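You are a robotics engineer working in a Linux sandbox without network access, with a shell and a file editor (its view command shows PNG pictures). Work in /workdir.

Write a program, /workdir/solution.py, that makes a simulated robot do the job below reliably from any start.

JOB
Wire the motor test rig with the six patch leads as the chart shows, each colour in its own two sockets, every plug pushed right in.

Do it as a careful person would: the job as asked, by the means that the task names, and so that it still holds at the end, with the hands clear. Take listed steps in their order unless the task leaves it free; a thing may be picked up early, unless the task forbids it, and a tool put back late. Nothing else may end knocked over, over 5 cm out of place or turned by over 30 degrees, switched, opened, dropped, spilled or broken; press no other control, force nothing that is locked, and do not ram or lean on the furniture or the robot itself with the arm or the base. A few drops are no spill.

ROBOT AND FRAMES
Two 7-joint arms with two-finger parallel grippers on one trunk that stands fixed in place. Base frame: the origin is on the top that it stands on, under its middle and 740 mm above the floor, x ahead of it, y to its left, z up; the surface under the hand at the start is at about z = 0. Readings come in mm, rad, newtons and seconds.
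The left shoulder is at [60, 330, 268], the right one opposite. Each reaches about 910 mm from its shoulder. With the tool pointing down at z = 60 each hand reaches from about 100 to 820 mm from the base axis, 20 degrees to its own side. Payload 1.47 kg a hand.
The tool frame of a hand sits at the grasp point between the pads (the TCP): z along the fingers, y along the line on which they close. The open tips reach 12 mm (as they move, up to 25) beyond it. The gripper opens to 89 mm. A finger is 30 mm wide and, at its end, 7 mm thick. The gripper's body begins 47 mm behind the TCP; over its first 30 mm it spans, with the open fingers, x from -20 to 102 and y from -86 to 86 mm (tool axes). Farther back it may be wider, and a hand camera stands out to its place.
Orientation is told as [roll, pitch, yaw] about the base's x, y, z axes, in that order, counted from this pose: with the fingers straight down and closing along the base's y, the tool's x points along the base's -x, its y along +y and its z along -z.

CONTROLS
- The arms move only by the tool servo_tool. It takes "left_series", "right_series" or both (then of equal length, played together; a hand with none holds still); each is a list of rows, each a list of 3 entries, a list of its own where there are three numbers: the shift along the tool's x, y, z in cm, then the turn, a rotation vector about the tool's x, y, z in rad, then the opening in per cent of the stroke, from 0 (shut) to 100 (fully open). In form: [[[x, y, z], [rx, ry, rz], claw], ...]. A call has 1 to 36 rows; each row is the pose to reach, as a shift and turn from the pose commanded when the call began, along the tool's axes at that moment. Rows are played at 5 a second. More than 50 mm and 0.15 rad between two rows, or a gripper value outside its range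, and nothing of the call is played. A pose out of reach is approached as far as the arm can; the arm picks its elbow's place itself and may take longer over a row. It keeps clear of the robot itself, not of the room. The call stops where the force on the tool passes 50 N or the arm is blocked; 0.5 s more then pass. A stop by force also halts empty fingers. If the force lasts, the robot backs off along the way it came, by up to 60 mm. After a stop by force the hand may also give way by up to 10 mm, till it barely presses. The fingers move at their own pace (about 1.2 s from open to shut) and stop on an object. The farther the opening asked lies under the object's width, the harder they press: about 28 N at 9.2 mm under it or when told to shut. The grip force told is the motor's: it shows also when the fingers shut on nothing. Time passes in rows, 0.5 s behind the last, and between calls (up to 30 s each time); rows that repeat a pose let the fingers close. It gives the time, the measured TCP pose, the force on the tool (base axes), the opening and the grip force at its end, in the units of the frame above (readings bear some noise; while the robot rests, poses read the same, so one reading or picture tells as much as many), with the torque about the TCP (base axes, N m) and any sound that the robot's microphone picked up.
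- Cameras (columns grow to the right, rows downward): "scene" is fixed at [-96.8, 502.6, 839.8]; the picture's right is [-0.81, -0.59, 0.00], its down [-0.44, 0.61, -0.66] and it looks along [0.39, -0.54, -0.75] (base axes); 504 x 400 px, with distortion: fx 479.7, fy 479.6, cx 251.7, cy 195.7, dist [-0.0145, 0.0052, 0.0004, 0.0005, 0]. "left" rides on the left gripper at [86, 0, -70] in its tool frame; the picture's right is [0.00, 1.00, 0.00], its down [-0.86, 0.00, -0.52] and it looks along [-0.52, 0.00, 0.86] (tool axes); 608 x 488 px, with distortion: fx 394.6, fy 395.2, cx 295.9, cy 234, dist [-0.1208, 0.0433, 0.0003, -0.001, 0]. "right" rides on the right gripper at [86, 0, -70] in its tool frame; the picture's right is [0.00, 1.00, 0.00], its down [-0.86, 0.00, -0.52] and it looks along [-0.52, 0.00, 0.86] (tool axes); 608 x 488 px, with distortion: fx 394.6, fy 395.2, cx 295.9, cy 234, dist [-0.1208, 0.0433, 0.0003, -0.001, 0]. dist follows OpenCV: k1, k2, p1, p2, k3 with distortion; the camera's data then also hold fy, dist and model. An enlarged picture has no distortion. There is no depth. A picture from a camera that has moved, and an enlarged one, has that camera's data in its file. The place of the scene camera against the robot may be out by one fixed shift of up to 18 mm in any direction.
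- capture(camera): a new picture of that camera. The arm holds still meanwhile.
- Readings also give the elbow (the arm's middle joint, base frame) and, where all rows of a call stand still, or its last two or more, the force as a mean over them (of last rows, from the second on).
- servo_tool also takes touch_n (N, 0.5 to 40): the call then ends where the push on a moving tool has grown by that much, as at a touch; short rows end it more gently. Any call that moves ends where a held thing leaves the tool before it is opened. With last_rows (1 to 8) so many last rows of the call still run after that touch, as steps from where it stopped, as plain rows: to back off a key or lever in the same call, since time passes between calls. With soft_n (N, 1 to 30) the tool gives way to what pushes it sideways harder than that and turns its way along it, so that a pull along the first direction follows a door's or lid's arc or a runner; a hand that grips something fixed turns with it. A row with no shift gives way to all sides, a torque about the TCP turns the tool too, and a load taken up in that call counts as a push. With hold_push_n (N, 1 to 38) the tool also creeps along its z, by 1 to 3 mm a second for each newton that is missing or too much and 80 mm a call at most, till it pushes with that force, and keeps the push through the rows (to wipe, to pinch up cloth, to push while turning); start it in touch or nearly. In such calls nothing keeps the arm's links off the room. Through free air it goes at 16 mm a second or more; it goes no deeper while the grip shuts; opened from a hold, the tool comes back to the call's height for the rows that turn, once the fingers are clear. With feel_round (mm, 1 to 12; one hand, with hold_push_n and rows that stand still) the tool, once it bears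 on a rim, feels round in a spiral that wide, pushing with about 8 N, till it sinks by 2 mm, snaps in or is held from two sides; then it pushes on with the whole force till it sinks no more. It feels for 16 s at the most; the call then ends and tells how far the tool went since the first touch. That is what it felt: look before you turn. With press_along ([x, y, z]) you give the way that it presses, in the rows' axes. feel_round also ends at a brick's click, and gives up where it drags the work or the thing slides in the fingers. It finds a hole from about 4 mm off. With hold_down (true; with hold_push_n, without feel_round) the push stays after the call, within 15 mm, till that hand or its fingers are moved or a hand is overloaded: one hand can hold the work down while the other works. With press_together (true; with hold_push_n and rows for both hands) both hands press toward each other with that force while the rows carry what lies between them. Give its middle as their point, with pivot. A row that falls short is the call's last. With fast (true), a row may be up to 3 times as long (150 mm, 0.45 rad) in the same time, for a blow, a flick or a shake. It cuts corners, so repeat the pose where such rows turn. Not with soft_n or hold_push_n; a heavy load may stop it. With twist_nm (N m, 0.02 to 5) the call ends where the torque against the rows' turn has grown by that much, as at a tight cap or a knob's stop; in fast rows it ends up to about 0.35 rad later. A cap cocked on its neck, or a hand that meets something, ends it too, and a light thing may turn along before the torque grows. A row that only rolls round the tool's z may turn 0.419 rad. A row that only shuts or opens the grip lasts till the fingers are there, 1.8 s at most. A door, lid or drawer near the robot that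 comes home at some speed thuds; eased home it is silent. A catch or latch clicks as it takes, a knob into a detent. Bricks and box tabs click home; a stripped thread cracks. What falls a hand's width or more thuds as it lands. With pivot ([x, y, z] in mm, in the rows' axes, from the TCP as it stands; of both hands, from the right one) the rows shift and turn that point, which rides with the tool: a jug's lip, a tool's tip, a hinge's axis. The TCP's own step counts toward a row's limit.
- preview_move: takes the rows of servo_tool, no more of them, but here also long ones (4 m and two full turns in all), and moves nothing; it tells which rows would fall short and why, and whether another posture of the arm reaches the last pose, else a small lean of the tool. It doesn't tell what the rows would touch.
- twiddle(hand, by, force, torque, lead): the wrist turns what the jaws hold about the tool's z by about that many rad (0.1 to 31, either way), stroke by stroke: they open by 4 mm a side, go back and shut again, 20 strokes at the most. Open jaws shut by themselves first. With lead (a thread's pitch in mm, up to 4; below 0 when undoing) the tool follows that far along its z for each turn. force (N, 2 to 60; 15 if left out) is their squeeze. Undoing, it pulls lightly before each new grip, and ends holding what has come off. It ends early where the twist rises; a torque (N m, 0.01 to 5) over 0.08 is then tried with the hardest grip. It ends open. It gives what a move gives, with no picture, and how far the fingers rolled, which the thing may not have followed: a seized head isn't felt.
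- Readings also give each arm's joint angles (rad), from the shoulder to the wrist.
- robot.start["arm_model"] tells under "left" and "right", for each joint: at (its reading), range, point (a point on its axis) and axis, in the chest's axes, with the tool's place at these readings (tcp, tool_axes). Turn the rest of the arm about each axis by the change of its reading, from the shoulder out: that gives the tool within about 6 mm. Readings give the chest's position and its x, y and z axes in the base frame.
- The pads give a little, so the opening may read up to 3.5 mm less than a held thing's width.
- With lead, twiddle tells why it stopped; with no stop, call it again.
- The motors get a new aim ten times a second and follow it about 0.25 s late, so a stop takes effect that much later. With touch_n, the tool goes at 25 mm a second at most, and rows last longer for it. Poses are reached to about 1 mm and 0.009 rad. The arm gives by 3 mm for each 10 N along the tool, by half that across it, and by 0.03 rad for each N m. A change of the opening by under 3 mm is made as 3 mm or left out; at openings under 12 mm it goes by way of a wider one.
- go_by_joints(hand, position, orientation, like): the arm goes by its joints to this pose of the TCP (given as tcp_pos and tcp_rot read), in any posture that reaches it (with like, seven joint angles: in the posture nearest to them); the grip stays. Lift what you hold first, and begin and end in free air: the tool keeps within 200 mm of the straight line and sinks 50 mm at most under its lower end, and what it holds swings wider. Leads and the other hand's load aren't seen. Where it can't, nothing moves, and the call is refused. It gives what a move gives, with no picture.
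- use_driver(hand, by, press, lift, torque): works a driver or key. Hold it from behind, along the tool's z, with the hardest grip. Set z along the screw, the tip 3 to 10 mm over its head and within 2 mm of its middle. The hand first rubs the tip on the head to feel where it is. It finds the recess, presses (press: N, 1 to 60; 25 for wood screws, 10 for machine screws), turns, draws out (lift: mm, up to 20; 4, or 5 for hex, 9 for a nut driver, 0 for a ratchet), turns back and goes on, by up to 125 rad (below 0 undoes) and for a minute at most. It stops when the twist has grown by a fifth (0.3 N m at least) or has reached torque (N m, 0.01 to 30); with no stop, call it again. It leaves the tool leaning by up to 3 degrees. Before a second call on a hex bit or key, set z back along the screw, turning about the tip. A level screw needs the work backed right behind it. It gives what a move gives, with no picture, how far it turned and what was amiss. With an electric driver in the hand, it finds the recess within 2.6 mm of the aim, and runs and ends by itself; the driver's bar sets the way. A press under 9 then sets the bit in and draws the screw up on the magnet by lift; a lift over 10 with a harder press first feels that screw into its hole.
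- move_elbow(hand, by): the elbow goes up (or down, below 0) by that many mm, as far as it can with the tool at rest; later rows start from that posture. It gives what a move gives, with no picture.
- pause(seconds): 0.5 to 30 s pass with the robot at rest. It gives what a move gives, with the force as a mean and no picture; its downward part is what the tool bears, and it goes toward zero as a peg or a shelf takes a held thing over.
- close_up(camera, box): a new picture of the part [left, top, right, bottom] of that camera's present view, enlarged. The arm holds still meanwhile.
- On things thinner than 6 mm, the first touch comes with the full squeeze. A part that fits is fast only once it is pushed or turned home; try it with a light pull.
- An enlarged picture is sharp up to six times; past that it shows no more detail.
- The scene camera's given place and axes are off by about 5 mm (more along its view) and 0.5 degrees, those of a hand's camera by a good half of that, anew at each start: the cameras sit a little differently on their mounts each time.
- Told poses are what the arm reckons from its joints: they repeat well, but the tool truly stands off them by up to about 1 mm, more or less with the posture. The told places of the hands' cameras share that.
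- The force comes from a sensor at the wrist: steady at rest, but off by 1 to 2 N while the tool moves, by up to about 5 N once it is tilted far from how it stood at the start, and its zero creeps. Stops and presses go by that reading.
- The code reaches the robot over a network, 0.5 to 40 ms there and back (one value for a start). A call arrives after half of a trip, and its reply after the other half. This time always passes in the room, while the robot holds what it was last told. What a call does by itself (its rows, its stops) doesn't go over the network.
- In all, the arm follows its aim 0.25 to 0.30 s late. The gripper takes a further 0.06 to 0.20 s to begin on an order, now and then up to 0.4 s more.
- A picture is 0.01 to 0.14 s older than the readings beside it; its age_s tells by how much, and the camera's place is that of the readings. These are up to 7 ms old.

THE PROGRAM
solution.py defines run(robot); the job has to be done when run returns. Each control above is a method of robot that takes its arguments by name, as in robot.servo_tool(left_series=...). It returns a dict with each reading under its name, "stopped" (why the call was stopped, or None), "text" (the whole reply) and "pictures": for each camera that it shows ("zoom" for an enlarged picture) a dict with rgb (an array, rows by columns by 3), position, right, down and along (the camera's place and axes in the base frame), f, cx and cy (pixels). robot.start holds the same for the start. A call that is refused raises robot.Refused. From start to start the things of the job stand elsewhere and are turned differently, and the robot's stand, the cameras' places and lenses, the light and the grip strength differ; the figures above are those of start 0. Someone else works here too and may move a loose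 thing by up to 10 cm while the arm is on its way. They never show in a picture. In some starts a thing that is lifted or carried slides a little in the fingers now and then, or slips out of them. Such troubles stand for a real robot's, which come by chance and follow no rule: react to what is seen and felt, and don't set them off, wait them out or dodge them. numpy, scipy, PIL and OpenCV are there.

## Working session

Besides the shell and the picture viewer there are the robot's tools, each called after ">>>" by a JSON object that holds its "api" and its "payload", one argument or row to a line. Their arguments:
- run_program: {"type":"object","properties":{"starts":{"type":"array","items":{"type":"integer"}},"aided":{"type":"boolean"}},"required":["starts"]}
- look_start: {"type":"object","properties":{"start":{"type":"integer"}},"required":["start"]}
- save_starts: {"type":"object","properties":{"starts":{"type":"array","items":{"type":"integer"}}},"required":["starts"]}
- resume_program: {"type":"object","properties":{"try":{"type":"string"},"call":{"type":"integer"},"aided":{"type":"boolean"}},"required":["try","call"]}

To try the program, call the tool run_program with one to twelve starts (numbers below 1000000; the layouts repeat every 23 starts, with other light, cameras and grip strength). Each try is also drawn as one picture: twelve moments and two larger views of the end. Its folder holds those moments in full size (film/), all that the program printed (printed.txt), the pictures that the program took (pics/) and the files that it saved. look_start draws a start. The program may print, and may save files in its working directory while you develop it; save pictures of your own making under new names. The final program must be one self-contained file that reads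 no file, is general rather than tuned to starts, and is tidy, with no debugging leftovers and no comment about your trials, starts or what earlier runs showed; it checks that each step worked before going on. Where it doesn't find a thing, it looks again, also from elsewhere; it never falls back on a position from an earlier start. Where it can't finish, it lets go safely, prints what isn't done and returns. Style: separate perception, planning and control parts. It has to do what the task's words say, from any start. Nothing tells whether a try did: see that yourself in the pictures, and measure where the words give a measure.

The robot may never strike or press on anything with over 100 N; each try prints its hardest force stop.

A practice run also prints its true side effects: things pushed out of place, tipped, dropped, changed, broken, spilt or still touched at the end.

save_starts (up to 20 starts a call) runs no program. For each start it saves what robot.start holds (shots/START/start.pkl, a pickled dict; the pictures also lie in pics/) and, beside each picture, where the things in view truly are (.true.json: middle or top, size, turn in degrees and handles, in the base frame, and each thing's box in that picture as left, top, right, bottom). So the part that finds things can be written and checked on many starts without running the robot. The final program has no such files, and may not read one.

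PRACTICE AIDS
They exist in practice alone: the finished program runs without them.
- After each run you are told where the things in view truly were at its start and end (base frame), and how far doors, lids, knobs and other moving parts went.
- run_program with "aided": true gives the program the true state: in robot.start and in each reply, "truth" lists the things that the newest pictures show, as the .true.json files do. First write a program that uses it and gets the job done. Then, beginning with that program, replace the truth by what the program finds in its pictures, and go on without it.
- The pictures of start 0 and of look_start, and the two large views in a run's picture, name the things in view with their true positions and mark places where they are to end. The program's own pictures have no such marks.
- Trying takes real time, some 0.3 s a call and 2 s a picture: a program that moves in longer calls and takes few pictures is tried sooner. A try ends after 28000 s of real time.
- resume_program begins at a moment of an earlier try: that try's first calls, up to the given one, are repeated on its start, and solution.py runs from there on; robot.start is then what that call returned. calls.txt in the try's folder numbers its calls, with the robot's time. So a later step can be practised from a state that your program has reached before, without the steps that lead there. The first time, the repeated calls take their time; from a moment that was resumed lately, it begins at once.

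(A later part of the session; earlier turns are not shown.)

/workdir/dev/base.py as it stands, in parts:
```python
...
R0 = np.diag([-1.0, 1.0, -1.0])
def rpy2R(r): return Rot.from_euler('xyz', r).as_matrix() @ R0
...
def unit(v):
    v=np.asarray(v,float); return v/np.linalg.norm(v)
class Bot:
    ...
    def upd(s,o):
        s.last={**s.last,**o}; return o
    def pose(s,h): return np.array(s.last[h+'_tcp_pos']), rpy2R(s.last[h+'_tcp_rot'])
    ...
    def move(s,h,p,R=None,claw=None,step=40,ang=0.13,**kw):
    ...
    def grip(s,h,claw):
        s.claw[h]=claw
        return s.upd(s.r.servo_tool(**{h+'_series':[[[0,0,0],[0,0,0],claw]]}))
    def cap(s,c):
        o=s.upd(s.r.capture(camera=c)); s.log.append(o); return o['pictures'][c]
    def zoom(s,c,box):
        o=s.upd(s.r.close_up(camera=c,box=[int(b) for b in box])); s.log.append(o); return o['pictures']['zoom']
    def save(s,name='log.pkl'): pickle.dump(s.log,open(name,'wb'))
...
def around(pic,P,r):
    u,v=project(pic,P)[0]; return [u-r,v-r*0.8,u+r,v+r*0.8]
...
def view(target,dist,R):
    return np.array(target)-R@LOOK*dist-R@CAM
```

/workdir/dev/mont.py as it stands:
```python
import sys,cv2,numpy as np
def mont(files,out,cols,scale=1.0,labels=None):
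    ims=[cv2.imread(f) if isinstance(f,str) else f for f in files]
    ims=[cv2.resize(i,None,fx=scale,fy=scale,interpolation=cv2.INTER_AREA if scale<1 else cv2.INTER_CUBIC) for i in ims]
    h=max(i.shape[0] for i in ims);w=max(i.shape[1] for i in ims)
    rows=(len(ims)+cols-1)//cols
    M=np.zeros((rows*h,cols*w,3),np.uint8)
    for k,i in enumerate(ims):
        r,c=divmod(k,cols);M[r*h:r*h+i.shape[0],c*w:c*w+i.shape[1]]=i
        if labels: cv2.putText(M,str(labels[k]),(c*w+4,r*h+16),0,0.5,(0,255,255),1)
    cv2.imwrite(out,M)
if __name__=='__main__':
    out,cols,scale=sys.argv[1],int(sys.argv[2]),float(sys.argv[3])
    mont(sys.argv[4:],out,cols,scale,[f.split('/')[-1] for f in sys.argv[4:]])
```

```bash
cd /workdir; ls runs/003_start0 runs/003_start0/pics; head -c 2500 runs/003_start0/printed.txt; cat runs/003_start0/calls.txt | head -5
```

```text
runs/003_start0:
calls.txt
film
film.png
log.pkl
pics
printed.txt
solution.py

runs/003_start0/pics:
000_left.json
000_left.png
000_right.json
000_right.png
000_scene.json
000_scene.png
002_left.json
002_left.png
003_zoom.json
003_zoom.png
004_zoom.json
004_zoom.png
005_zoom.json
005_zoom.png
006_zoom.json
006_zoom.png
008_left.json
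008_left.png
009_zoom.json
009_zoom.png
010_zoom.json
010_zoom.png
011_zoom.json
011_zoom.png
014_left.json
014_left.png
015_zoom.json
015_zoom.png
017_left.json
017_left.png
018_scene.json
018_scene.png
/workdir/runs/003_start0 solution.py True
[ 3.34943899e-04  0.00000000e+00 -9.99999944e-01]
clock: 1.8
left_tcp_pos: [367.4, -0.8, 315.5]
left_tcp_rot: [0.002, 0.541, -0.003]
left_ft_force: [-0.7, 0.8, 1.5]
left_torque: [-0.09, -0.21, 0.08]
left_opening: 88.8
left_finger_force: 0.1
left_joint angles: [1.477, 0.475, -1.127, 1.435, 0.627, 2.002, -2.745]
left_elbow: [122.0, 180.9, 518.2]
right_tcp_pos: [440.7, -140.9, 287.3]
right_tcp_rot: [0.0, 0.0, 0.0]
right_ft_force: [-0.2, 0.1, -0.2]
right_torque: [-0.02, -0.02, 0.0]
right_opening: 88.8
right_finger_force: 0.0
right_joint angles: [1.473, -0.305, -0.895, 2.056, -0.248, 1.288, -2.471]
right_elbow: [95.0, -391.2, 557.0]
left joints allow a turn about the tool's z of: [0.349, -6.109]
chest position: [-0.1, -0.1, 267.9]
chest axes: [[1.0, -0.0001, 0.0], [0.0001, 1.0, 0.0], [0.0, 0.0, 1.0]]
dict_keys(['stopped', 'text', 'clock', 'left_tcp_pos', 'left_tcp_rot', 'left_ft_force', 'left_torque', 'left_opening', 'left_finger_force', 'left_joint angles', 'left_elbow', 'right_tcp_pos', 'right_tcp_rot', 'right_ft_force', 'right_torque', 'right_opening', 'right_finger_force', 'right_joint angles', 'right_elbow', "left joints allow a turn about the tool's z of", 'chest position', 'chest axes', 'truth', 'pictures']) dict_keys([]) 1.3847434520721436
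{'position': array([329.5,  -0.5, 420. ]), 'right': array([1.0e-04, 1.0e+00, 1.9e-03]), 'down': array([ 1.0e+00, -1.0e-04, -1.1e-03]), 'along': array([-0.0011,  0.0019, -1.    ]), 'f': 1034.3, 'cx': 15.6, 'cy': 38.7, 'age_s': 0.048, 'rgb': (486, 608, 3)}
2.62 times; it has an f, cx and cy of its own
[{'name': 'red patch lead', 'centre': [272.0, 312.0, 24.0], 'corners': [[361.0, 310.0, 27.0], [361.0, 310.0, 27.0], [187.0, 308.0, 12.0], [187.0, 308.0, 12.0]], 'top_z': 27.0}, {'name': 'red banana plug', 'centre': [373.0, 315.0, 26.0], 'size': [20.0, 12.0, 40.0], 'yaw': -178.0, 'tilt': 76, 'foot_top_z': [16.0, 37.0]}, {'name': 'black patch lead', 'centre': [406.0, 225.0, 17.0], 'corners': [[464.0, 193.0, 7.0], [326.0, 248.0, 26.0], [326.0, 248.0, 26.0], [461.0, 186.0, 6.0]], 'top_z': 26.0}, {'name': 'black banana plug', 'centre': [314.0, 255.0, 26.0], 'size': [20.0, 12.0, 40.0], 'yaw': -5.0, 'tilt': 90, 'foot_top_z': [20.0, 32.0]}, {'name': 'black banana plug', 'centre': [472.0, 203.0, 6.0], 'size': [20.0, 12.0, 40.0], 'yaw': -103.0, 'tilt': 90, 'foot_top_z': [0.0, 12.0]}, {'name': 'white patch lead', 'centre': [330.0, 285.0, 24.0], 'corners': [[418.0, 289.0, 29.0], [418.0, 289.0,1 1.8 s servo_tool
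2 1.9 s capture
3 1.9 s close_up
4 1.9 s close_up
5 2.0 s close_up
```

```bash
cd /workdir; P=runs/003_start0/pics; python3 dev/mont.py view/a.png 3 0.9 $P/002_left.png $P/008_left.png $P/017_left.png $P/009_zoom.png $P/010_zoom.png $P/015_zoom.png
```

```text
(no output)
```

View /workdir/view/a.png

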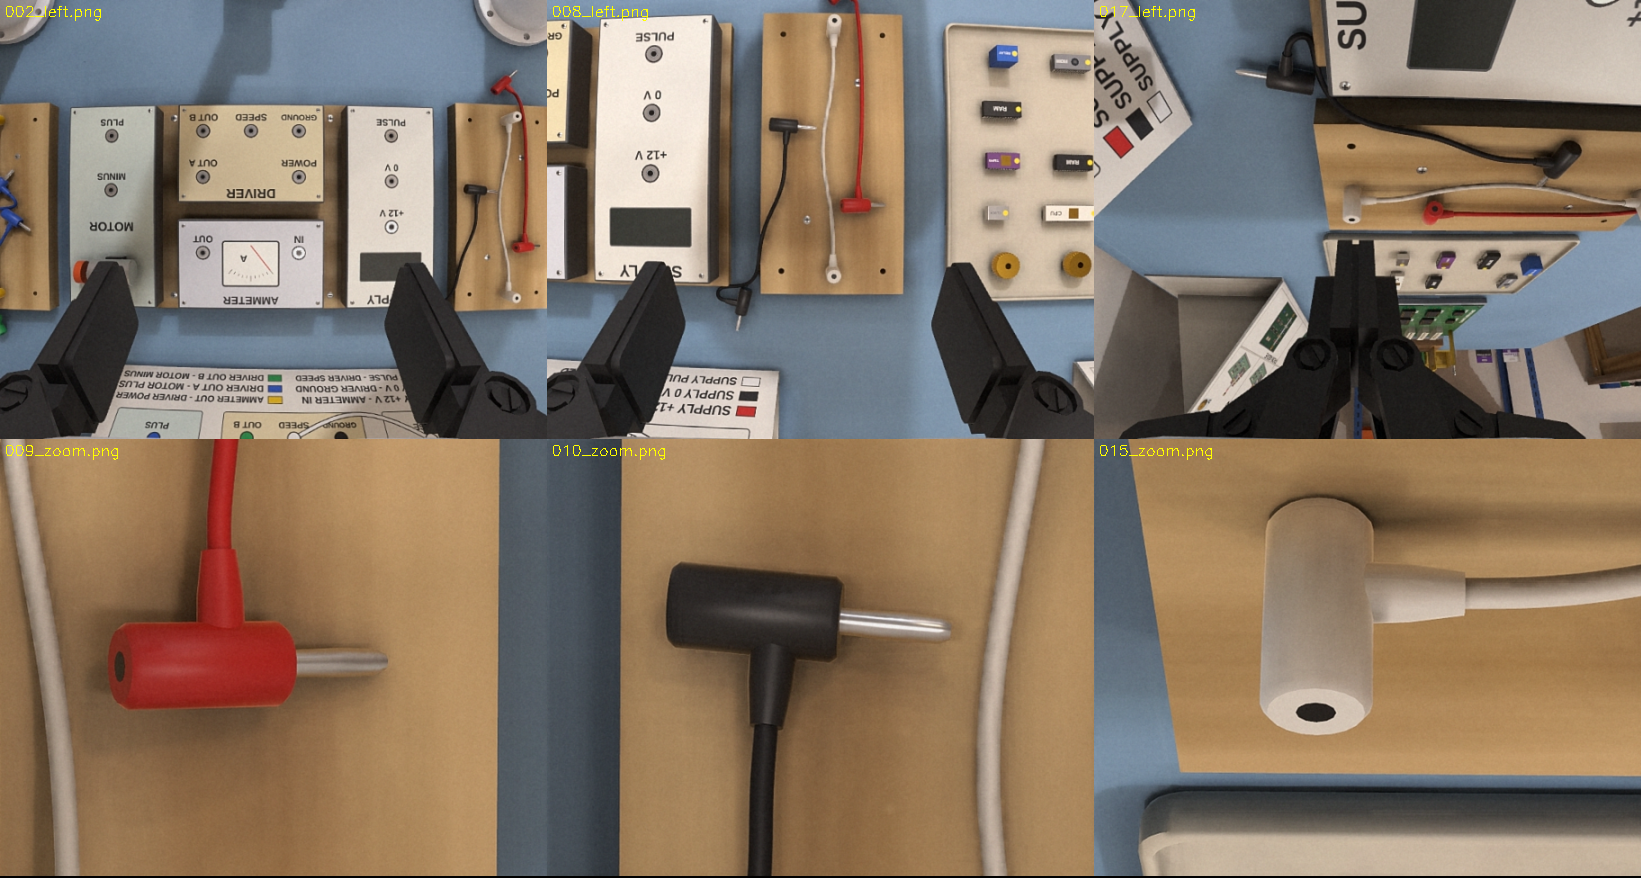

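View /workdir/runs/003_start0/film.png

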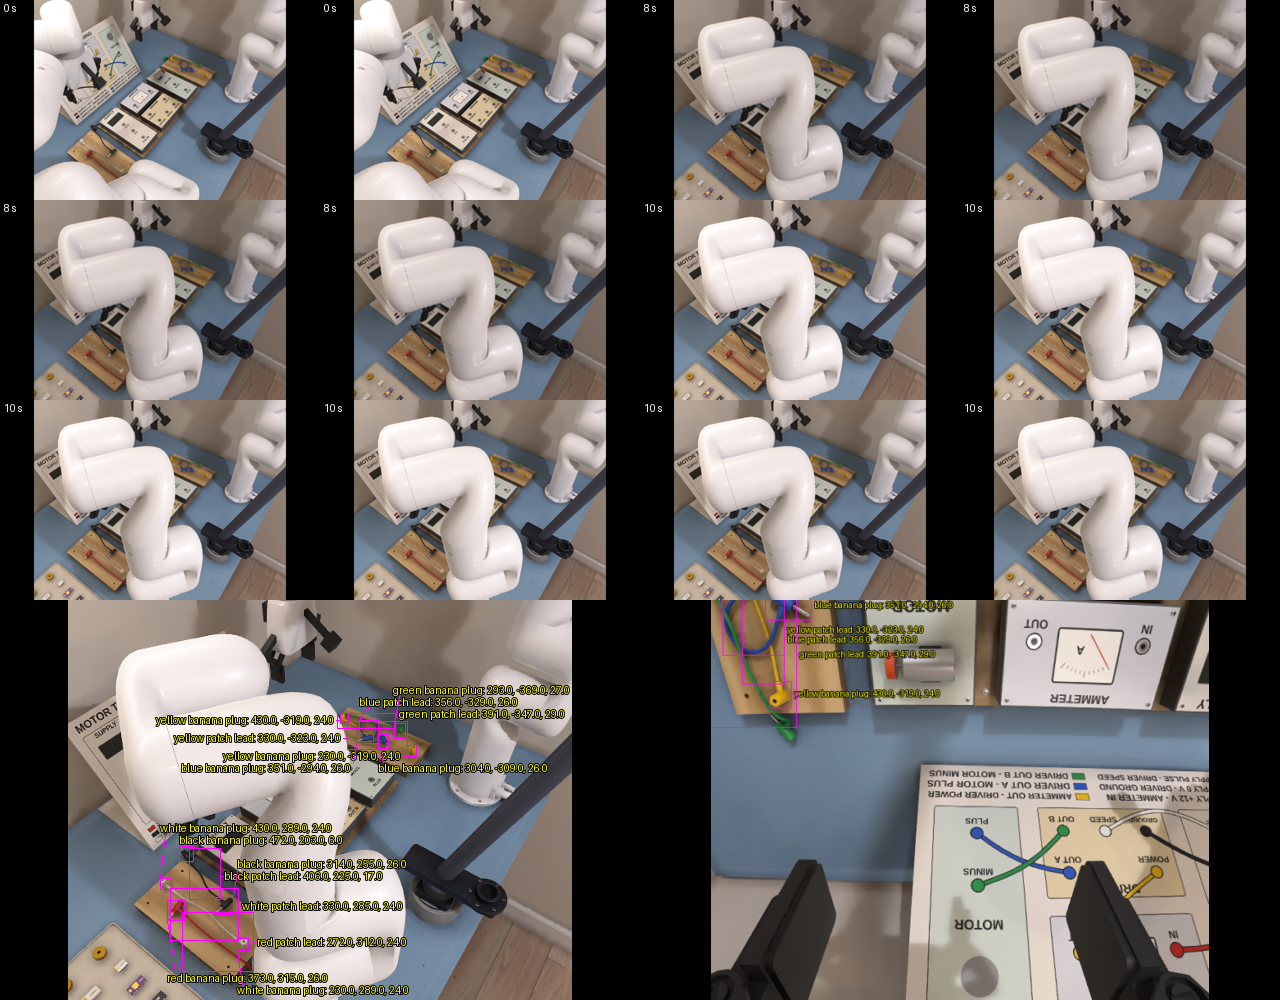

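```bash
cd /workdir; cat > dev/kin.py <<'E'
class Kin:
    def __init__(s,m,chest,axes):
        A=np.array(axes,float).T; c=np.array(chest,float)
        s.q0=np.array(m['at']); s.lim=np.array(m['range'])
        s.pt=np.array(m['point'])@A.T+c; s.ax=np.array([unit(a) for a in np.array(m['axis'])@A.T])
        s.tcp=A@np.array(m['tcp'])+c; s.R=A@np.array(m['tool_axes']).T
        s.K=[np.cross(np.eye(3),a) for a in s.ax]
    def fk(s,q):
        R=np.eye(3); t=np.zeros(3); P=np.zeros((7,3)); W=np.zeros((7,3))
        for i in range(7):
            P[i]=R@s.pt[i]+t; W[i]=R@s.ax[i]; d=q[i]-s.q0[i]; K=s.K[i]
            R=R@(np.eye(3)+np.sin(d)*K+(1-np.cos(d))*K@K); t=P[i]-R@s.pt[i]
        return R@s.tcp+t,R@s.R,P,W
    def ik(s,p,R,q,it=60,margin=0.05):
        q=np.array(q,float)
        for _ in range(it):
            t,Rt,P,W=s.fk(q)
            e=np.r_[(p-t)/300,Rot.from_matrix(R@Rt.T).as_rotvec()]
            if np.linalg.norm(e)<1e-3: return q
            J=np.r_[np.cross(W,t-P).T/300,W.T]
            dq=J.T@np.linalg.solve(J@J.T+1e-3*np.eye(6),e)
            q=np.clip(q+dq*min(1,0.5/np.abs(dq).max()),s.lim[:,0]+margin,s.lim[:,1]-margin)
        return None
def kins(st): return {h:Kin(st['arm_model'][h],st['chest position'],st['chest axes']) for h in ('left','right')}
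def frame(z,x):
    z=unit(z); x=unit(np.array(x)-z*(z@np.array(x))); return np.c_[x,np.cross(z,x),z]
E
cat > dev/t.py <<'E'
exec(open('dev/base.py').read()); exec(open('dev/kin.py').read())
np.set_printoptions(precision=2,suppress=True,linewidth=200)
st=pickle.load(open('shots/0/start.pkl','rb')); K=kins(st)
for h in K:
    t,R,P,W=K[h].fk(np.zeros(7)); print(h,t,R,P,W,sep='\n')
for s in range(23):
    st=pickle.load(open(f'shots/{s}/start.pkl','rb')); print(s,st['left_tcp_pos'],st['right_tcp_pos'],st['left_joint angles'],st['arm_model']['left']['point'][0],st['arm_model']['right']['point'][0],st['chest position'], st['pictures']['left']['f'],st['pictures']['left']['rgb'].shape[:2],st['pictures']['scene']['position'])
L=pickle.load(open('runs/003_start0/log.pkl','rb'))
for o in L: print(list(o['pictures']),o['left_joint angles'],o['left_tcp_pos'],K['left'].fk(o['left_joint angles'])[0],len(o['truth']))
E
python3 dev/t.py
```

```text
left
[ -41.1   329.98 1150.25]
[[-1. -0.  0.]
 [ 0. -1. -0.]
 [ 0. -0.  1.]]
[[  59.97  329.99  267.9 ]
 [  59.97  329.99  267.9 ]
 [  59.96  329.95  560.89]
 [ 112.52  329.95  560.98]
 [  35.05  329.98  903.49]
 [  35.05  329.98  903.49]
 [ -41.01  329.98 1000.45]]
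[[ 0.  0. -1.]
 [ 0.  1.  0.]
 [ 0. -0. -1.]
 [ 0.  1.  0.]
 [ 0.  0. -1.]
 [ 0.  1.  0.]
 [-0.  0. -1.]]
right
[ -40.94 -329.99 1150.25]
[[-1. -0.  0.]
 [ 0. -1.  0.]
 [ 0.  0.  1.]]
[[  59.83 -330.01  267.9 ]
 [  59.83 -330.01  267.9 ]
 [  59.88 -330.01  560.9 ]
 [ 112.41 -330.05  560.96]
 [  34.96 -330.04  903.46]
 [  34.96 -330.04  903.46]
 [ -41.   -329.96 1000.45]]
[[0. 0. 1.]
 [0. 1. 0.]
 [0. 0. 1.]
 [0. 1. 0.]
 [0. 0. 1.]
 [0. 1. 0.]
 [0. 0. 1.]]
0 [406.1, 222.6, 285.7] [440.8, -140.8, 287.2] [1.429, -0.688, -0.86, 2.231, -0.51, 1.424, -2.361] [60.0, 330.0, 0.0] [60.0, -330.0, 0.0] [-0.1, -0.0, 267.9] 394.6 (488, 608) [-96.8 502.6 839.8]
1 [344.6, 185.7, 365.2] [361.2, -150.4, 373.1] [0.908, -0.564, -0.307, 2.135, -0.162, 1.548, -2.492] [60.0, 330.0, 0.0] [60.0, -330.0, 0.0] [-0.2, 0.1, 268.0] 394.6 (488, 608) [ -76.4 -119.1 1050.8]
2 [393.2, 244.0, 340.1] [452.1, -99.6, 271.0] [1.443, -0.777, -0.789, 2.121, -0.522, 1.618, -2.347] [60.0, 330.0, 0.0] [60.0, -330.0, 0.0] [0.2, 0.2, 267.9] 394.6 (488, 608) [ -43.1   28.8 1056.9]
3 [378.5, 98.3, 335.7] [361.4, -151.2, 321.3] [0.857, -0.291, -0.194, 2.025, -0.058, 1.405, -2.463] [60.0, 330.0, 0.0] [60.0, -330.0, 0.0] [-0.0, -0.1, 267.9] 394.6 (488, 608) [ -82.9 -204.1 1021.7]
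4 [393.7, 243.0, 330.0] [380.3, -93.9, 319.5] [1.435, -0.777, -0.798, 2.149, -0.527, 1.592, -2.349] [60.0, 330.0, 0.0] [60.0, -330.0, 0.0] [0.1, 0.1, 268.1] 394.6 (488, 608) [ 59.5 884.3 516.9]
5 [434.3, 241.8, 284.8] [363.2, -145.5, 353.8] [1.285, -0.532, -0.857, 2.182, -0.405, 1.346, -2.548] [60.0, 330.0, 0.0] [60.0, -330.0, 0.0] [0.0, -0.1, 268.1] 394.6 (488, 608) [  12.5  -97.9 1118.6]
6 [389.9, 39.7, 278.2] [375.2, -270.3, 307.8] [0.553, -0.131, 0.161, 2.039, 0.021, 1.232, -2.436] [60.0, 330.0, 0.0] [60.0, -330.0, 0.0] [-0.1, 0.1, 267.9] 394.6 (488, 608) [-83.8 269.2 874.6]
7 [417.5, 199.7, 316.8] [382.9, -82.5, 322.5] [1.639, -0.709, -0.934, 2.087, -0.552, 1.532, -2.278] [60.0, 330.0, 0.0] [60.0, -330.0, 0.0] [-0.2, -0.0, 268.1] 394.6 (488, 608) [-84.5  -4.4 771.4]
8 [346.9, 181.4, 357.4] [427.4, -177.5, 272.9] [1.07, -0.585, -0.417, 2.145, -0.225, 1.541, -2.419] [60.0, 330.0, 0.0] [60.0, -330.0, 0.0] [0.1, 0.2, 268.1] 394.6 (488, 608) [-200.4  398.1  831.5]
9 [427.9, 176.1, 274.6] [413.8, -205.5, 315.4] [0.681, -0.274, -0.255, 2.18, -0.072, 1.227, -2.683] [60.0, 330.0, 0.0] [60.0, -330.0, 0.0] [-0.1, 0.1, 268.0] 394.6 (488, 608) [ 58.9 735.  548. ]
10 [526.9, 87.9, 353.1] [420.7, -392.9, 308.6] [0.054, 0.197, 0.489, 1.464, -0.091, 1.504, -2.597] [60.0, 330.0, 0.0] [60.0, -330.0, 0.0] [0.0, 0.2, 268.1] 394.6 (488, 608) [-89.5 -18.3 768.9]
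11 [380.0, 93.2, 297.1] [405.4, -222.9, 328.6] [0.85, -0.279, -0.187, 2.124, -0.054, 1.29, -2.459] [60.0, 330.0, 0.0] [60.0, -330.0, 0.0] [-0.1, -0.0, 268.1] 394.6 (488, 608) [ 72.4 684.6 441.5]
12 [462.4, -14.2, 280.0] [66.4, -623.7, 369.4] [0.527, 0.178, 0.199, 1.676, -0.037, 1.29, -2.409] [60.0, 330.0, 0.0] [60.0, -330.0, 0.0] [-0.1, -0.1, 268.0] 394.6 (488, 608) [-99.1 -40.6 769.2]
13 [452.4, 280.9, 282.5] [370.3, -128.1, 313.0] [1.286, -0.541, -0.948, 2.149, -0.443, 1.354, -2.625] [60.0, 330.0, 0.0] [60.0, -330.0, 0.0] [0.1, 0.1, 268.2] 394.6 (488, 608) [ -88.7 -149.8 1056.1]
14 [462.4, -24.5, 301.1] [68.6, -730.5, 301.1] [0.552, 0.201, 0.194, 1.588, -0.04, 1.356, -2.393] [60.0, 330.0, 0.0] [60.0, -330.0, 0.0] [-0.1, -0.1, 268.1] 394.6 (488, 608) [-85.6 285.4 735.8]
15 [386.9, -60.0, 304.6] [66.2, -623.8, 341.8] [0.841, 0.099, 0.033, 1.702, -0.002, 1.34, -2.265] [60.0, 330.0, 0.0] [60.0, -330.0, 0.0] [0.0, -0.0, 268.0] 394.6 (488, 608) [-236.8  245.6  743.5]
16 [388.9, -43.9, 292.7] [66.0, -623.6, 309.3] [0.763, 0.065, 0.091, 1.78, -0.009, 1.297, -2.29] [60.0, 330.0, 0.0] [60.0, -330.0, 0.0] [0.1, -0.1, 268.0] 394.6 (488, 608) [-93.3 -38.5 772.5]
17 [455.6, 80.8, 272.3] [402.8, -279.0, 349.2] [0.469, -0.033, 0.093, 1.95, 0.003, 1.223, -2.583] [60.0, 330.0, 0.0] [60.0, -330.0, 0.0] [-0.0, -0.0, 268.1] 394.6 (488, 608) [-87.8 -16.5 769.9]
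18 [385.8, -65.5, 304.7] [66.1, -623.8, 303.4] [0.785, 0.113, 0.103, 1.686, -0.012, 1.344, -2.251] [60.0, 330.0, 0.0] [60.0, -330.0, 0.0] [0.0, -0.2, 268.0] 394.6 (488, 608) [  64.3   14.1 1016.1]
19 [423.1, 188.2, 303.8] [379.7, -94.8, 366.3] [1.381, -0.483, -0.819, 2.119, -0.354, 1.379, -2.447] [60.0, 330.0, 0.0] [60.0, -330.0, 0.0] [-0.1, 0.2, 267.9] 394.6 (488, 608) [ 32.7 759.3 446.3]
20 [390.0, -32.7, 317.1] [328.5, -325.5, 371.5] [0.756, 0.037, 0.079, 1.742, -0.003, 1.361, -2.307] [60.0, 330.0, 0.0] [60.0, -330.0, 0.0] [0.1, 0.1, 268.0] 394.6 (488, 608) [  -0.3  -98.8 1086.7]
21 [317.6, 41.3, 375.4] [394.6, -242.1, 324.7] [0.721, -0.298, 0.099, 1.922, 0.03, 1.517, -2.328] [60.0, 330.0, 0.0] [60.0, -330.0, 0.0] [0.3, 0.0, 268.1] 394.6 (488, 608) [157.1 679.5 547.7]
22 [463.3, 4.5, 275.3] [73.3, -623.2, 296.4] [0.483, 0.141, 0.209, 1.737, -0.031, 1.267, -2.44] [60.0, 330.0, 0.0] [60.0, -330.0, 0.0] [0.0, 0.0, 268.1] 394.6 (488, 608) [-231.1  325.4  683.1]Traceback (most recent call last):
  File "/workdir/dev/t.py", line 9, in <module>
    for o in L: print(list(o['pictures']),o['left_joint angles'],o['left_tcp_pos'],K['left'].fk(o['left_joint angles'])[0],len(o['truth']))
                                          ~^^^^^^^^^^^^^^^^^^^^^
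KeyError: 'left_joint angles'
```

```bash
cd /workdir; cat > dev/t.py <<'E'
exec(open('dev/base.py').read()); exec(open('dev/kin.py').read())
np.set_printoptions(precision=2,suppress=True,linewidth=200)
st=pickle.load(open('shots/0/start.pkl','rb')); K=kins(st)
k=K['right']
def track(k,q,p1,R1,n=30):
    p0,Ra,_,_=k.fk(q); w=Rot.from_matrix(Ra.T@R1).as_rotvec()
    for i in range(1,n+1):
        q=k.ik(p0+(p1-p0)*i/n,Ra@Rot.from_rotvec(w*i/n).as_matrix(),q)
        if q is None: return None
    return q
for P in ([330,100,240],[330,0,240],[380,100,260]):
  for az in (30,50,70,90,110):
    a=np.radians(az); R=frame([np.cos(a),np.sin(a),0],[0,0,-1])
    q=track(k,k.q0,np.array(P,float),R)
    print(P,az,q, None if q is None else k.fk(q)[2][[3,5]].round().tolist())
L=pickle.load(open('runs/003_start0/log.pkl','rb'))
for o in L: print(list(o),list(o['pictures']),len(o['truth']))
E
python3 dev/t.py
```

```text
[330, 100, 240] 30 [ 1.27 -0.02  0.05  2.62 -2.27  1.2  -0.41] [[71.0, -286.0, 562.0], [131.0, -50.0, 310.0]]
[330, 100, 240] 50 [ 1.42 -0.13 -0.32  2.71 -2.88  1.04 -0.18] [[78.0, -321.0, 565.0], [182.0, -98.0, 315.0]]
[330, 100, 240] 70 None None
[330, 100, 240] 90 None None
[330, 100, 240] 110 None None
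[330, 0, 240] 30 [ 1.2  -0.35  0.01  2.93 -2.38  1.15 -0.37] [[41.0, -376.0, 561.0], [130.0, -147.0, 311.0]]
[330, 0, 240] 50 None None
[330, 0, 240] 70 None None
[330, 0, 240] 90 None None
[330, 0, 240] 110 None None
[380, 100, 260] 30 [ 1.26 -0.03 -0.1   2.55 -2.4   1.08 -0.41] [[78.0, -291.0, 563.0], [181.0, -49.0, 330.0]]
[380, 100, 260] 50 None None
[380, 100, 260] 70 [ 0.86  0.46 -0.19  2.5  -0.54 -1.46 -2.98] [[184.0, -203.0, 507.0], [307.0, -136.0, 185.0]]
[380, 100, 260] 90 None None
[380, 100, 260] 110 None None
['stopped', 'text', 'taken', 'truth', 'pictures'] ['left'] 16
['stopped', 'text', '2.67 times; it has an f, cx and cy of its own', 'truth', 'pictures'] ['zoom'] 16
['stopped', 'text', '2.64 times; it has an f, cx and cy of its own', 'truth', 'pictures'] ['zoom'] 16
['stopped', 'text', '2.65 times; it has an f, cx and cy of its own', 'truth', 'pictures'] ['zoom'] 16
['stopped', 'text', '2.62 times; it has an f, cx and cy of its own', 'truth', 'pictures'] ['zoom'] 16
['stopped', 'text', 'taken', 'truth', 'pictures'] ['left'] 16
['stopped', 'text', '6.00 times; it has an f, cx and cy of its own', 'truth', 'pictures'] ['zoom'] 16
['stopped', 'text', '5.95 times; it has an f, cx and cy of its own', 'truth', 'pictures'] ['zoom'] 16
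['stopped', 'text', '5.77 times; it has an f, cx and cy of its own', 'truth', 'pictures'] ['zoom'] 16
['stopped', 'text', 'taken', 'truth', 'pictures'] ['left'] 16
['stopped', 'text', '6.06 times; it has an f, cx and cy of its own', 'truth', 'pictures'] ['zoom'] 16
['stopped', 'text', 'taken', 'truth', 'pictures'] ['left'] 16
['stopped', 'text', 'taken', 'truth', 'pictures'] ['scene'] 16
```

```bash
cd /workdir; cat > dev/e2.py <<'E'
def tr(b,col):
    for t in b.last['truth']:
        if t['name']==col+' banana plug': print('   ',t['centre'],t['yaw'],t['tilt'])
def run(robot):
    np.set_printoptions(precision=2,suppress=True,linewidth=200)
    b=Bot(robot); K=kins(robot.start)
    b.move('left',[333,311,120],R0,claw=18)
    b.move('left',[333,311,62],R0)
    p=b.cap('left')
    o=b.move('left',[333,311,35],R0,touch_n=3,step=5); print(o['left_tcp_pos'],o['left_ft_force'],o['left_opening'],o['stopped'])
    p=b.cap('left')
    o=b.move('left',np.array(o['left_tcp_pos'])+[0,0,1.5],R0)
    o=b.grip('left',0); print(o['left_tcp_pos'],o['left_ft_force'],o['left_opening'],o['left_finger_force'])
    p=b.cap('left')
    b.move('left',[300,311,200],R0)
    o=b.move('left',[300,311,420],R0); print(o['left_opening'])
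    p=b.cap('left'); tr(b,'red')
    a=np.radians(30); R=frame([np.cos(a),np.sin(a),0],[0,0,-1])
    o=b.move('right',[260,20,240],R); print(o['right_tcp_pos'],o['right_joint angles'],o['right_elbow'])
    o=b.move('left',[380,90,440],R0); print(o['left_tcp_pos'],o['left_joint angles'])
    for i in range(8):
        p=b.cap('right'); print(b.last['clock']); tr(b,'red')
        b.upd(robot.pause(seconds=0.5 if i<5 else 2))
    b.cap('left'); b.cap('scene')
    b.save()
E
cat dev/base.py dev/kin.py dev/e2.py > solution.py
```

```text
(no output)
```

>>> {"api": "run_program", "payload": {
  "starts": [0],
  "aided": true
}}

```text
start 0: the program ran to its end; ended at 26 s after 31 calls; force stops 0; side effects: red patch is still touched; picture: runs/004_start0/film.png
truly, at the start (base frame, mm): red patch lead middle [272.0, 312.0, 24.0]; red banana plug middle [373.0, 315.0, 26.0], turned -178.0 degrees; black patch lead middle [406.0, 225.0, 17.0]; black banana plug middle [314.0, 255.0, 26.0], turned -5.0 degrees; black banana plug middle [472.0, 203.0, 6.0], turned -103.0 degrees; white patch lead middle [330.0, 285.0, 24.0]; white banana plug middle [230.0, 289.0, 24.0], turned 0.0 degrees; white banana plug middle [430.0, 289.0, 24.0], turned 180.0 degrees; yellow patch lead middle [330.0, -323.0, 24.0]; yellow banana plug middle [230.0, -319.0, 24.0], turned 0.0 degrees; yellow banana plug middle [430.0, -319.0, 24.0], turned 180.0 degrees; blue patch lead middle [356.0, -329.0, 26.0]; blue banana plug middle [304.0, -309.0, 26.0], turned 50.0 degrees; blue banana plug middle [351.0, -294.0, 26.0], turned -32.0 degrees; green patch lead middle [391.0, -347.0, 29.0]; green banana plug middle [293.0, -369.0, 27.0], turned 13.0 degrees
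truly, at the end (base frame, mm): red patch lead middle [354.0, 92.0, 374.0]; red banana plug middle [336.0, 97.0, 281.0], turned 73.0 degrees; red banana plug middle [418.0, 92.0, 412.0], turned -178.0 degrees; black patch lead middle [406.0, 225.0, 17.0]; black banana plug middle [314.0, 255.0, 26.0], turned -5.0 degrees; black banana plug middle [472.0, 203.0, 6.0], turned -103.0 degrees; white patch lead middle [330.0, 285.0, 24.0]; white banana plug middle [430.0, 289.0, 24.0], turned 180.0 degrees; yellow patch lead middle [330.0, -323.0, 24.0]; yellow banana plug middle [230.0, -319.0, 24.0], turned 0.0 degrees; yellow banana plug middle [430.0, -319.0, 24.0], turned 180.0 degrees; blue patch lead middle [356.0, -329.0, 26.0]; blue banana plug middle [304.0, -309.0, 26.0], turned 50.0 degrees; blue banana plug middle [351.0, -294.0, 26.0], turned -32.0 degrees; green patch lead middle [391.0, -347.0, 29.0]; green banana plug middle [293.0, -369.0, 27.0], turned 13.0 degrees
stopped stopped in row 6 (left hand): the force on the tool changed by as much as was asked; the commanded pose now lies on the row's line, as far along as the tool got
[334.2, 311.0, 45.2] [-0.3, -0.1, 0.8] 15.6 stopped in row 6 (left hand): the force on the tool changed by as much as was asked; the commanded pose now lies on the row's line, as far along as the tool got
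[333.9, 310.9, 46.1] [-0.1, -0.1, 0.0] 2.3 27.3
2.3
    [242.0, 317.0, 265.0] 63.0 72
    [338.0, 311.0, 391.0] -178.0 14
stopped stopped in row 4 (right hand): the arm was blocked; the commanded pose is now the measured one
[410.7, -112.9, 279.5] [1.37, -0.531, -0.658, 2.346, -0.51, 1.038, -2.25] [69.0, -446.1, 542.1]
[380.2, 90.7, 440.5] [1.278, -0.229, -0.522, 1.63, -0.117, 1.714, -2.388]
13.3
    [325.0, 115.0, 286.0] 53.0 79
    [418.0, 93.0, 412.0] -177.0 17
14.4
    [332.0, 101.0, 282.0] 70.0 72
    [418.0, 92.0, 412.0] -178.0 14
15.5
    [334.0, 98.0, 282.0] 72.0 70
    [418.0, 92.0, 412.0] -178.0 14
16.5
    [334.0, 97.0, 282.0] 73.0 70
    [418.0, 92.0, 412.0] -178.0 14
17.6
    [335.0, 97.0, 281.0] 73.0 70
    [418.0, 92.0, 412.0] -178.0 14
18.7
    [335.0, 97.0, 281.0] 73.0 70
    [418.0, 92.0, 412.0] -178.0 14
21.2
    [335.0, 97.0, 281.0] 73.0 70
    [418.0, 92.0, 412.0] -178.0 14
23.8
    [336.0, 97.0, 281.0] 73.0 70
    [418.0, 92.0, 412.0] -178.0 14
```

```bash
cd /workdir; P=runs/004_start0/pics; ls $P | grep png | tr '\n' ' '; python3 dev/mont.py view/a.png 3 0.8 $(ls $P/*_left.png | tail -n +2) $(ls $P/*_scene.png | tail -1)
```

```text
000_left.png 000_right.png 000_scene.png 003_left.png 005_left.png 009_left.png 012_left.png 016_right.png 018_right.png 020_right.png 022_right.png 025_right.png 027_right.png 029_right.png 032_right.png 034_left.png 035_scene.png 
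```

View /workdir/view/a.png

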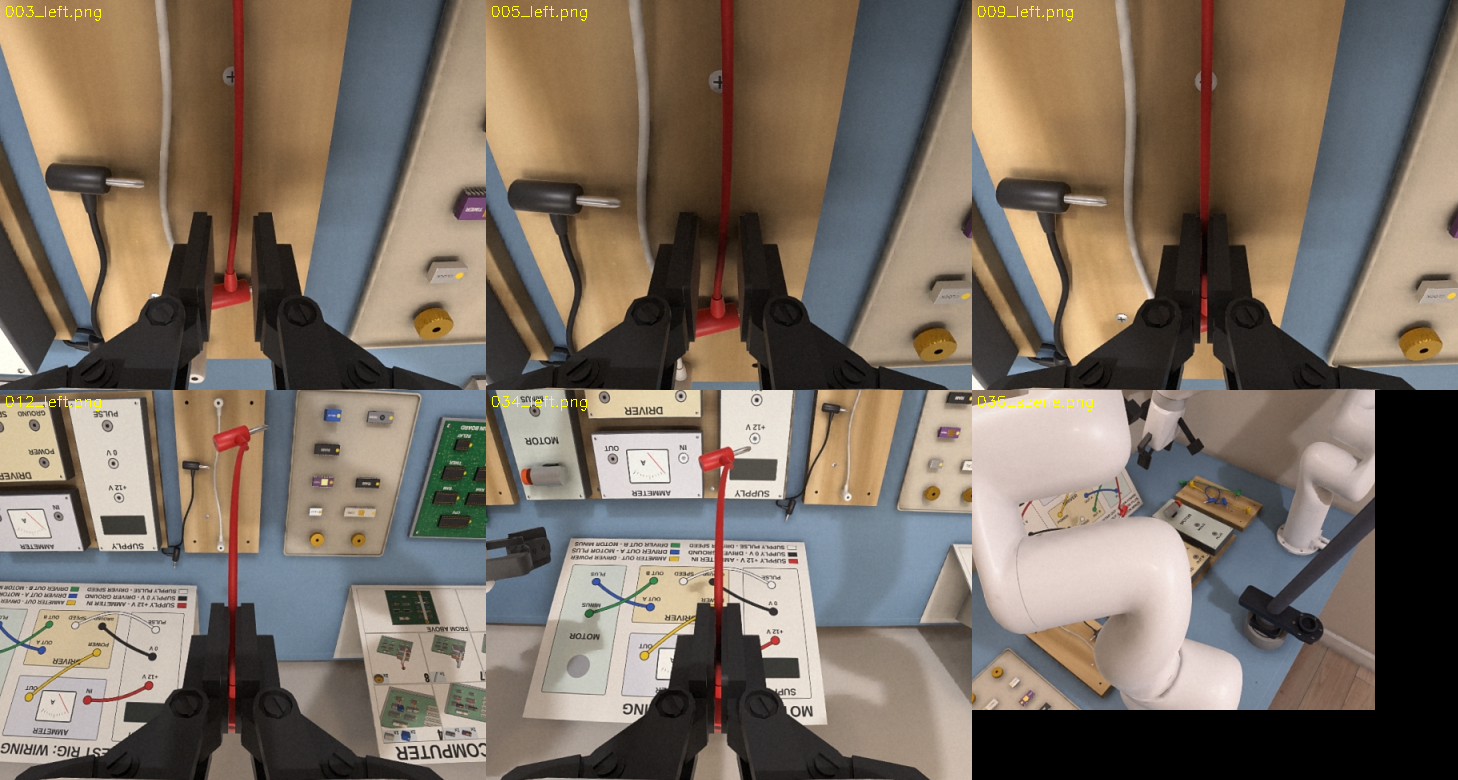

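```bash
cd /workdir; cat > dev/e3.py <<'E'
def run(robot):
    np.set_printoptions(precision=2,suppress=True,linewidth=200)
    b=Bot(robot); K=kins(robot.start)
    b.move('right',[400,-400,300],R0)
    for tgt,rpy,d in (([300,-10,40],[0,0.543,0],330),([290,-10,40],[0,0.0,0],330),([300,-10,40],[0,0.3,0.9],330),([300,-10,40],[0,0.3,1.8],330),([300,-10,40],[0,0.3,3.0],330)):
        R=rpy2R(rpy)
        o=b.move('left',view(tgt,d,R),R); print(o['left_tcp_pos'],o['left_joint angles'])
        p=b.cap('left'); b.log[-1]['pose']=b.pose('left')
    b.move('left',[300,100,250],rpy2R([0,0,1.5]))
    R=R0
    o=b.move('left',view([252,135,40],190,R),R)
    p=b.cap('left'); b.log[-1]['pose']=b.pose('left')
    b.zoom('left',around(p,[252,135,40],50))
    R=rpy2R([0,0.543,0])
    o=b.move('left',view([252,135,40],190,R),R)
    p=b.cap('left'); b.log[-1]['pose']=b.pose('left')
    b.zoom('left',around(p,[252,135,40],50))
    o=b.move('left',view([230,260,20],190,R),R)
    p=b.cap('left'); b.log[-1]['pose']=b.pose('left')
    b.zoom('left',around(p,[230,245,20],50))
    b.save()
E
cat dev/base.py dev/kin.py dev/e3.py > solution.py
```

```text
(no output)
```

>>> {"api": "run_program", "payload": {
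  "starts": [0]
}}

```text
start 0: the program ran to its end; ended at 24 s after 21 calls; force stops 0; side effects: none; picture: runs/005_start0/film.png
truly, at the start (base frame, mm): red patch lead middle [272.0, 312.0, 24.0]; red banana plug middle [373.0, 315.0, 26.0], turned -178.0 degrees; black patch lead middle [406.0, 225.0, 17.0]; black banana plug middle [314.0, 255.0, 26.0], turned -5.0 degrees; black banana plug middle [472.0, 203.0, 6.0], turned -103.0 degrees; white patch lead middle [330.0, 285.0, 24.0]; white banana plug middle [230.0, 289.0, 24.0], turned 0.0 degrees; white banana plug middle [430.0, 289.0, 24.0], turned 180.0 degrees; yellow patch lead middle [330.0, -323.0, 24.0]; yellow banana plug middle [230.0, -319.0, 24.0], turned 0.0 degrees; yellow banana plug middle [430.0, -319.0, 24.0], turned 180.0 degrees; blue patch lead middle [356.0, -329.0, 26.0]; blue banana plug middle [304.0, -309.0, 26.0], turned 50.0 degrees; blue banana plug middle [351.0, -294.0, 26.0], turned -32.0 degrees; green patch lead middle [391.0, -347.0, 29.0]; green banana plug middle [293.0, -369.0, 27.0], turned 13.0 degrees
truly, at the end (base frame, mm): red patch lead middle [272.0, 312.0, 24.0]; red banana plug middle [175.0, 304.0, 9.0], turned 41.0 degrees; red banana plug middle [373.0, 315.0, 26.0], turned -178.0 degrees; black patch lead middle [406.0, 225.0, 17.0]; black banana plug middle [314.0, 255.0, 26.0], turned -5.0 degrees; white patch lead middle [330.0, 285.0, 24.0]; white banana plug middle [230.0, 289.0, 24.0], turned 0.0 degrees; white banana plug middle [430.0, 289.0, 24.0], turned 180.0 degrees; yellow patch lead middle [330.0, -323.0, 24.0]; yellow banana plug middle [230.0, -319.0, 24.0], turned 0.0 degrees; yellow banana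 plug middle [430.0, -319.0, 24.0], turned 180.0 degrees; blue patch lead middle [356.0, -329.0, 26.0]; blue banana plug middle [304.0, -309.0, 26.0], turned 50.0 degrees; blue banana plug middle [351.0, -294.0, 26.0], turned -32.0 degrees; green patch lead middle [391.0, -347.0, 29.0]; green banana plug middle [293.0, -369.0, 27.0], turned 13.0 degrees
stopped stopped in row 4 (right hand): the arm was blocked (forearm on something outside); the commanded pose is now the measured one
[337.0, -9.1, 266.5] [1.641, 0.401, -1.148, 1.67, 0.599, 1.813, -2.712]
[206.0, -10.9, 252.0] [1.953, -0.466, -0.681, 2.314, -0.305, 1.211, -1.705]
[289.1, -24.5, 268.2] [1.833, -0.382, -0.869, 2.211, -0.007, 1.093, -1.251]
[303.0, -27.7, 268.1] [1.525, -0.41, -0.546, 2.361, -0.133, 0.855, -0.284]
[318.1, -12.5, 267.4] [1.206, -0.309, -0.157, 2.302, -0.351, 0.979, 1.084]
```

```bash
cd /workdir; P=runs/005_start0/pics; ls $P | grep png | tr '\n' ' '; ls runs/005_start0/film; python3 dev/mont.py view/a.png 3 0.9 $(ls $P/*_zoom.png) $(ls runs/005_start0/film/* | sed -n '4p;12p') shots/7/pics/000_scene.png
```

```text
000_left.png 000_right.png 000_scene.png 003_left.png 006_left.png 008_left.png 010_left.png 013_left.png 017_left.png 018_zoom.png 020_left.png 021_zoom.png 023_left.png 024_zoom.png 00_0s.png
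01_0s.png
02_7s.png
03_7s.png
04_7s.png
05_14s.png
06_14s.png
07_20s.png
08_20s.png
09_20s.png
10_24s.png
11_24s.png
```

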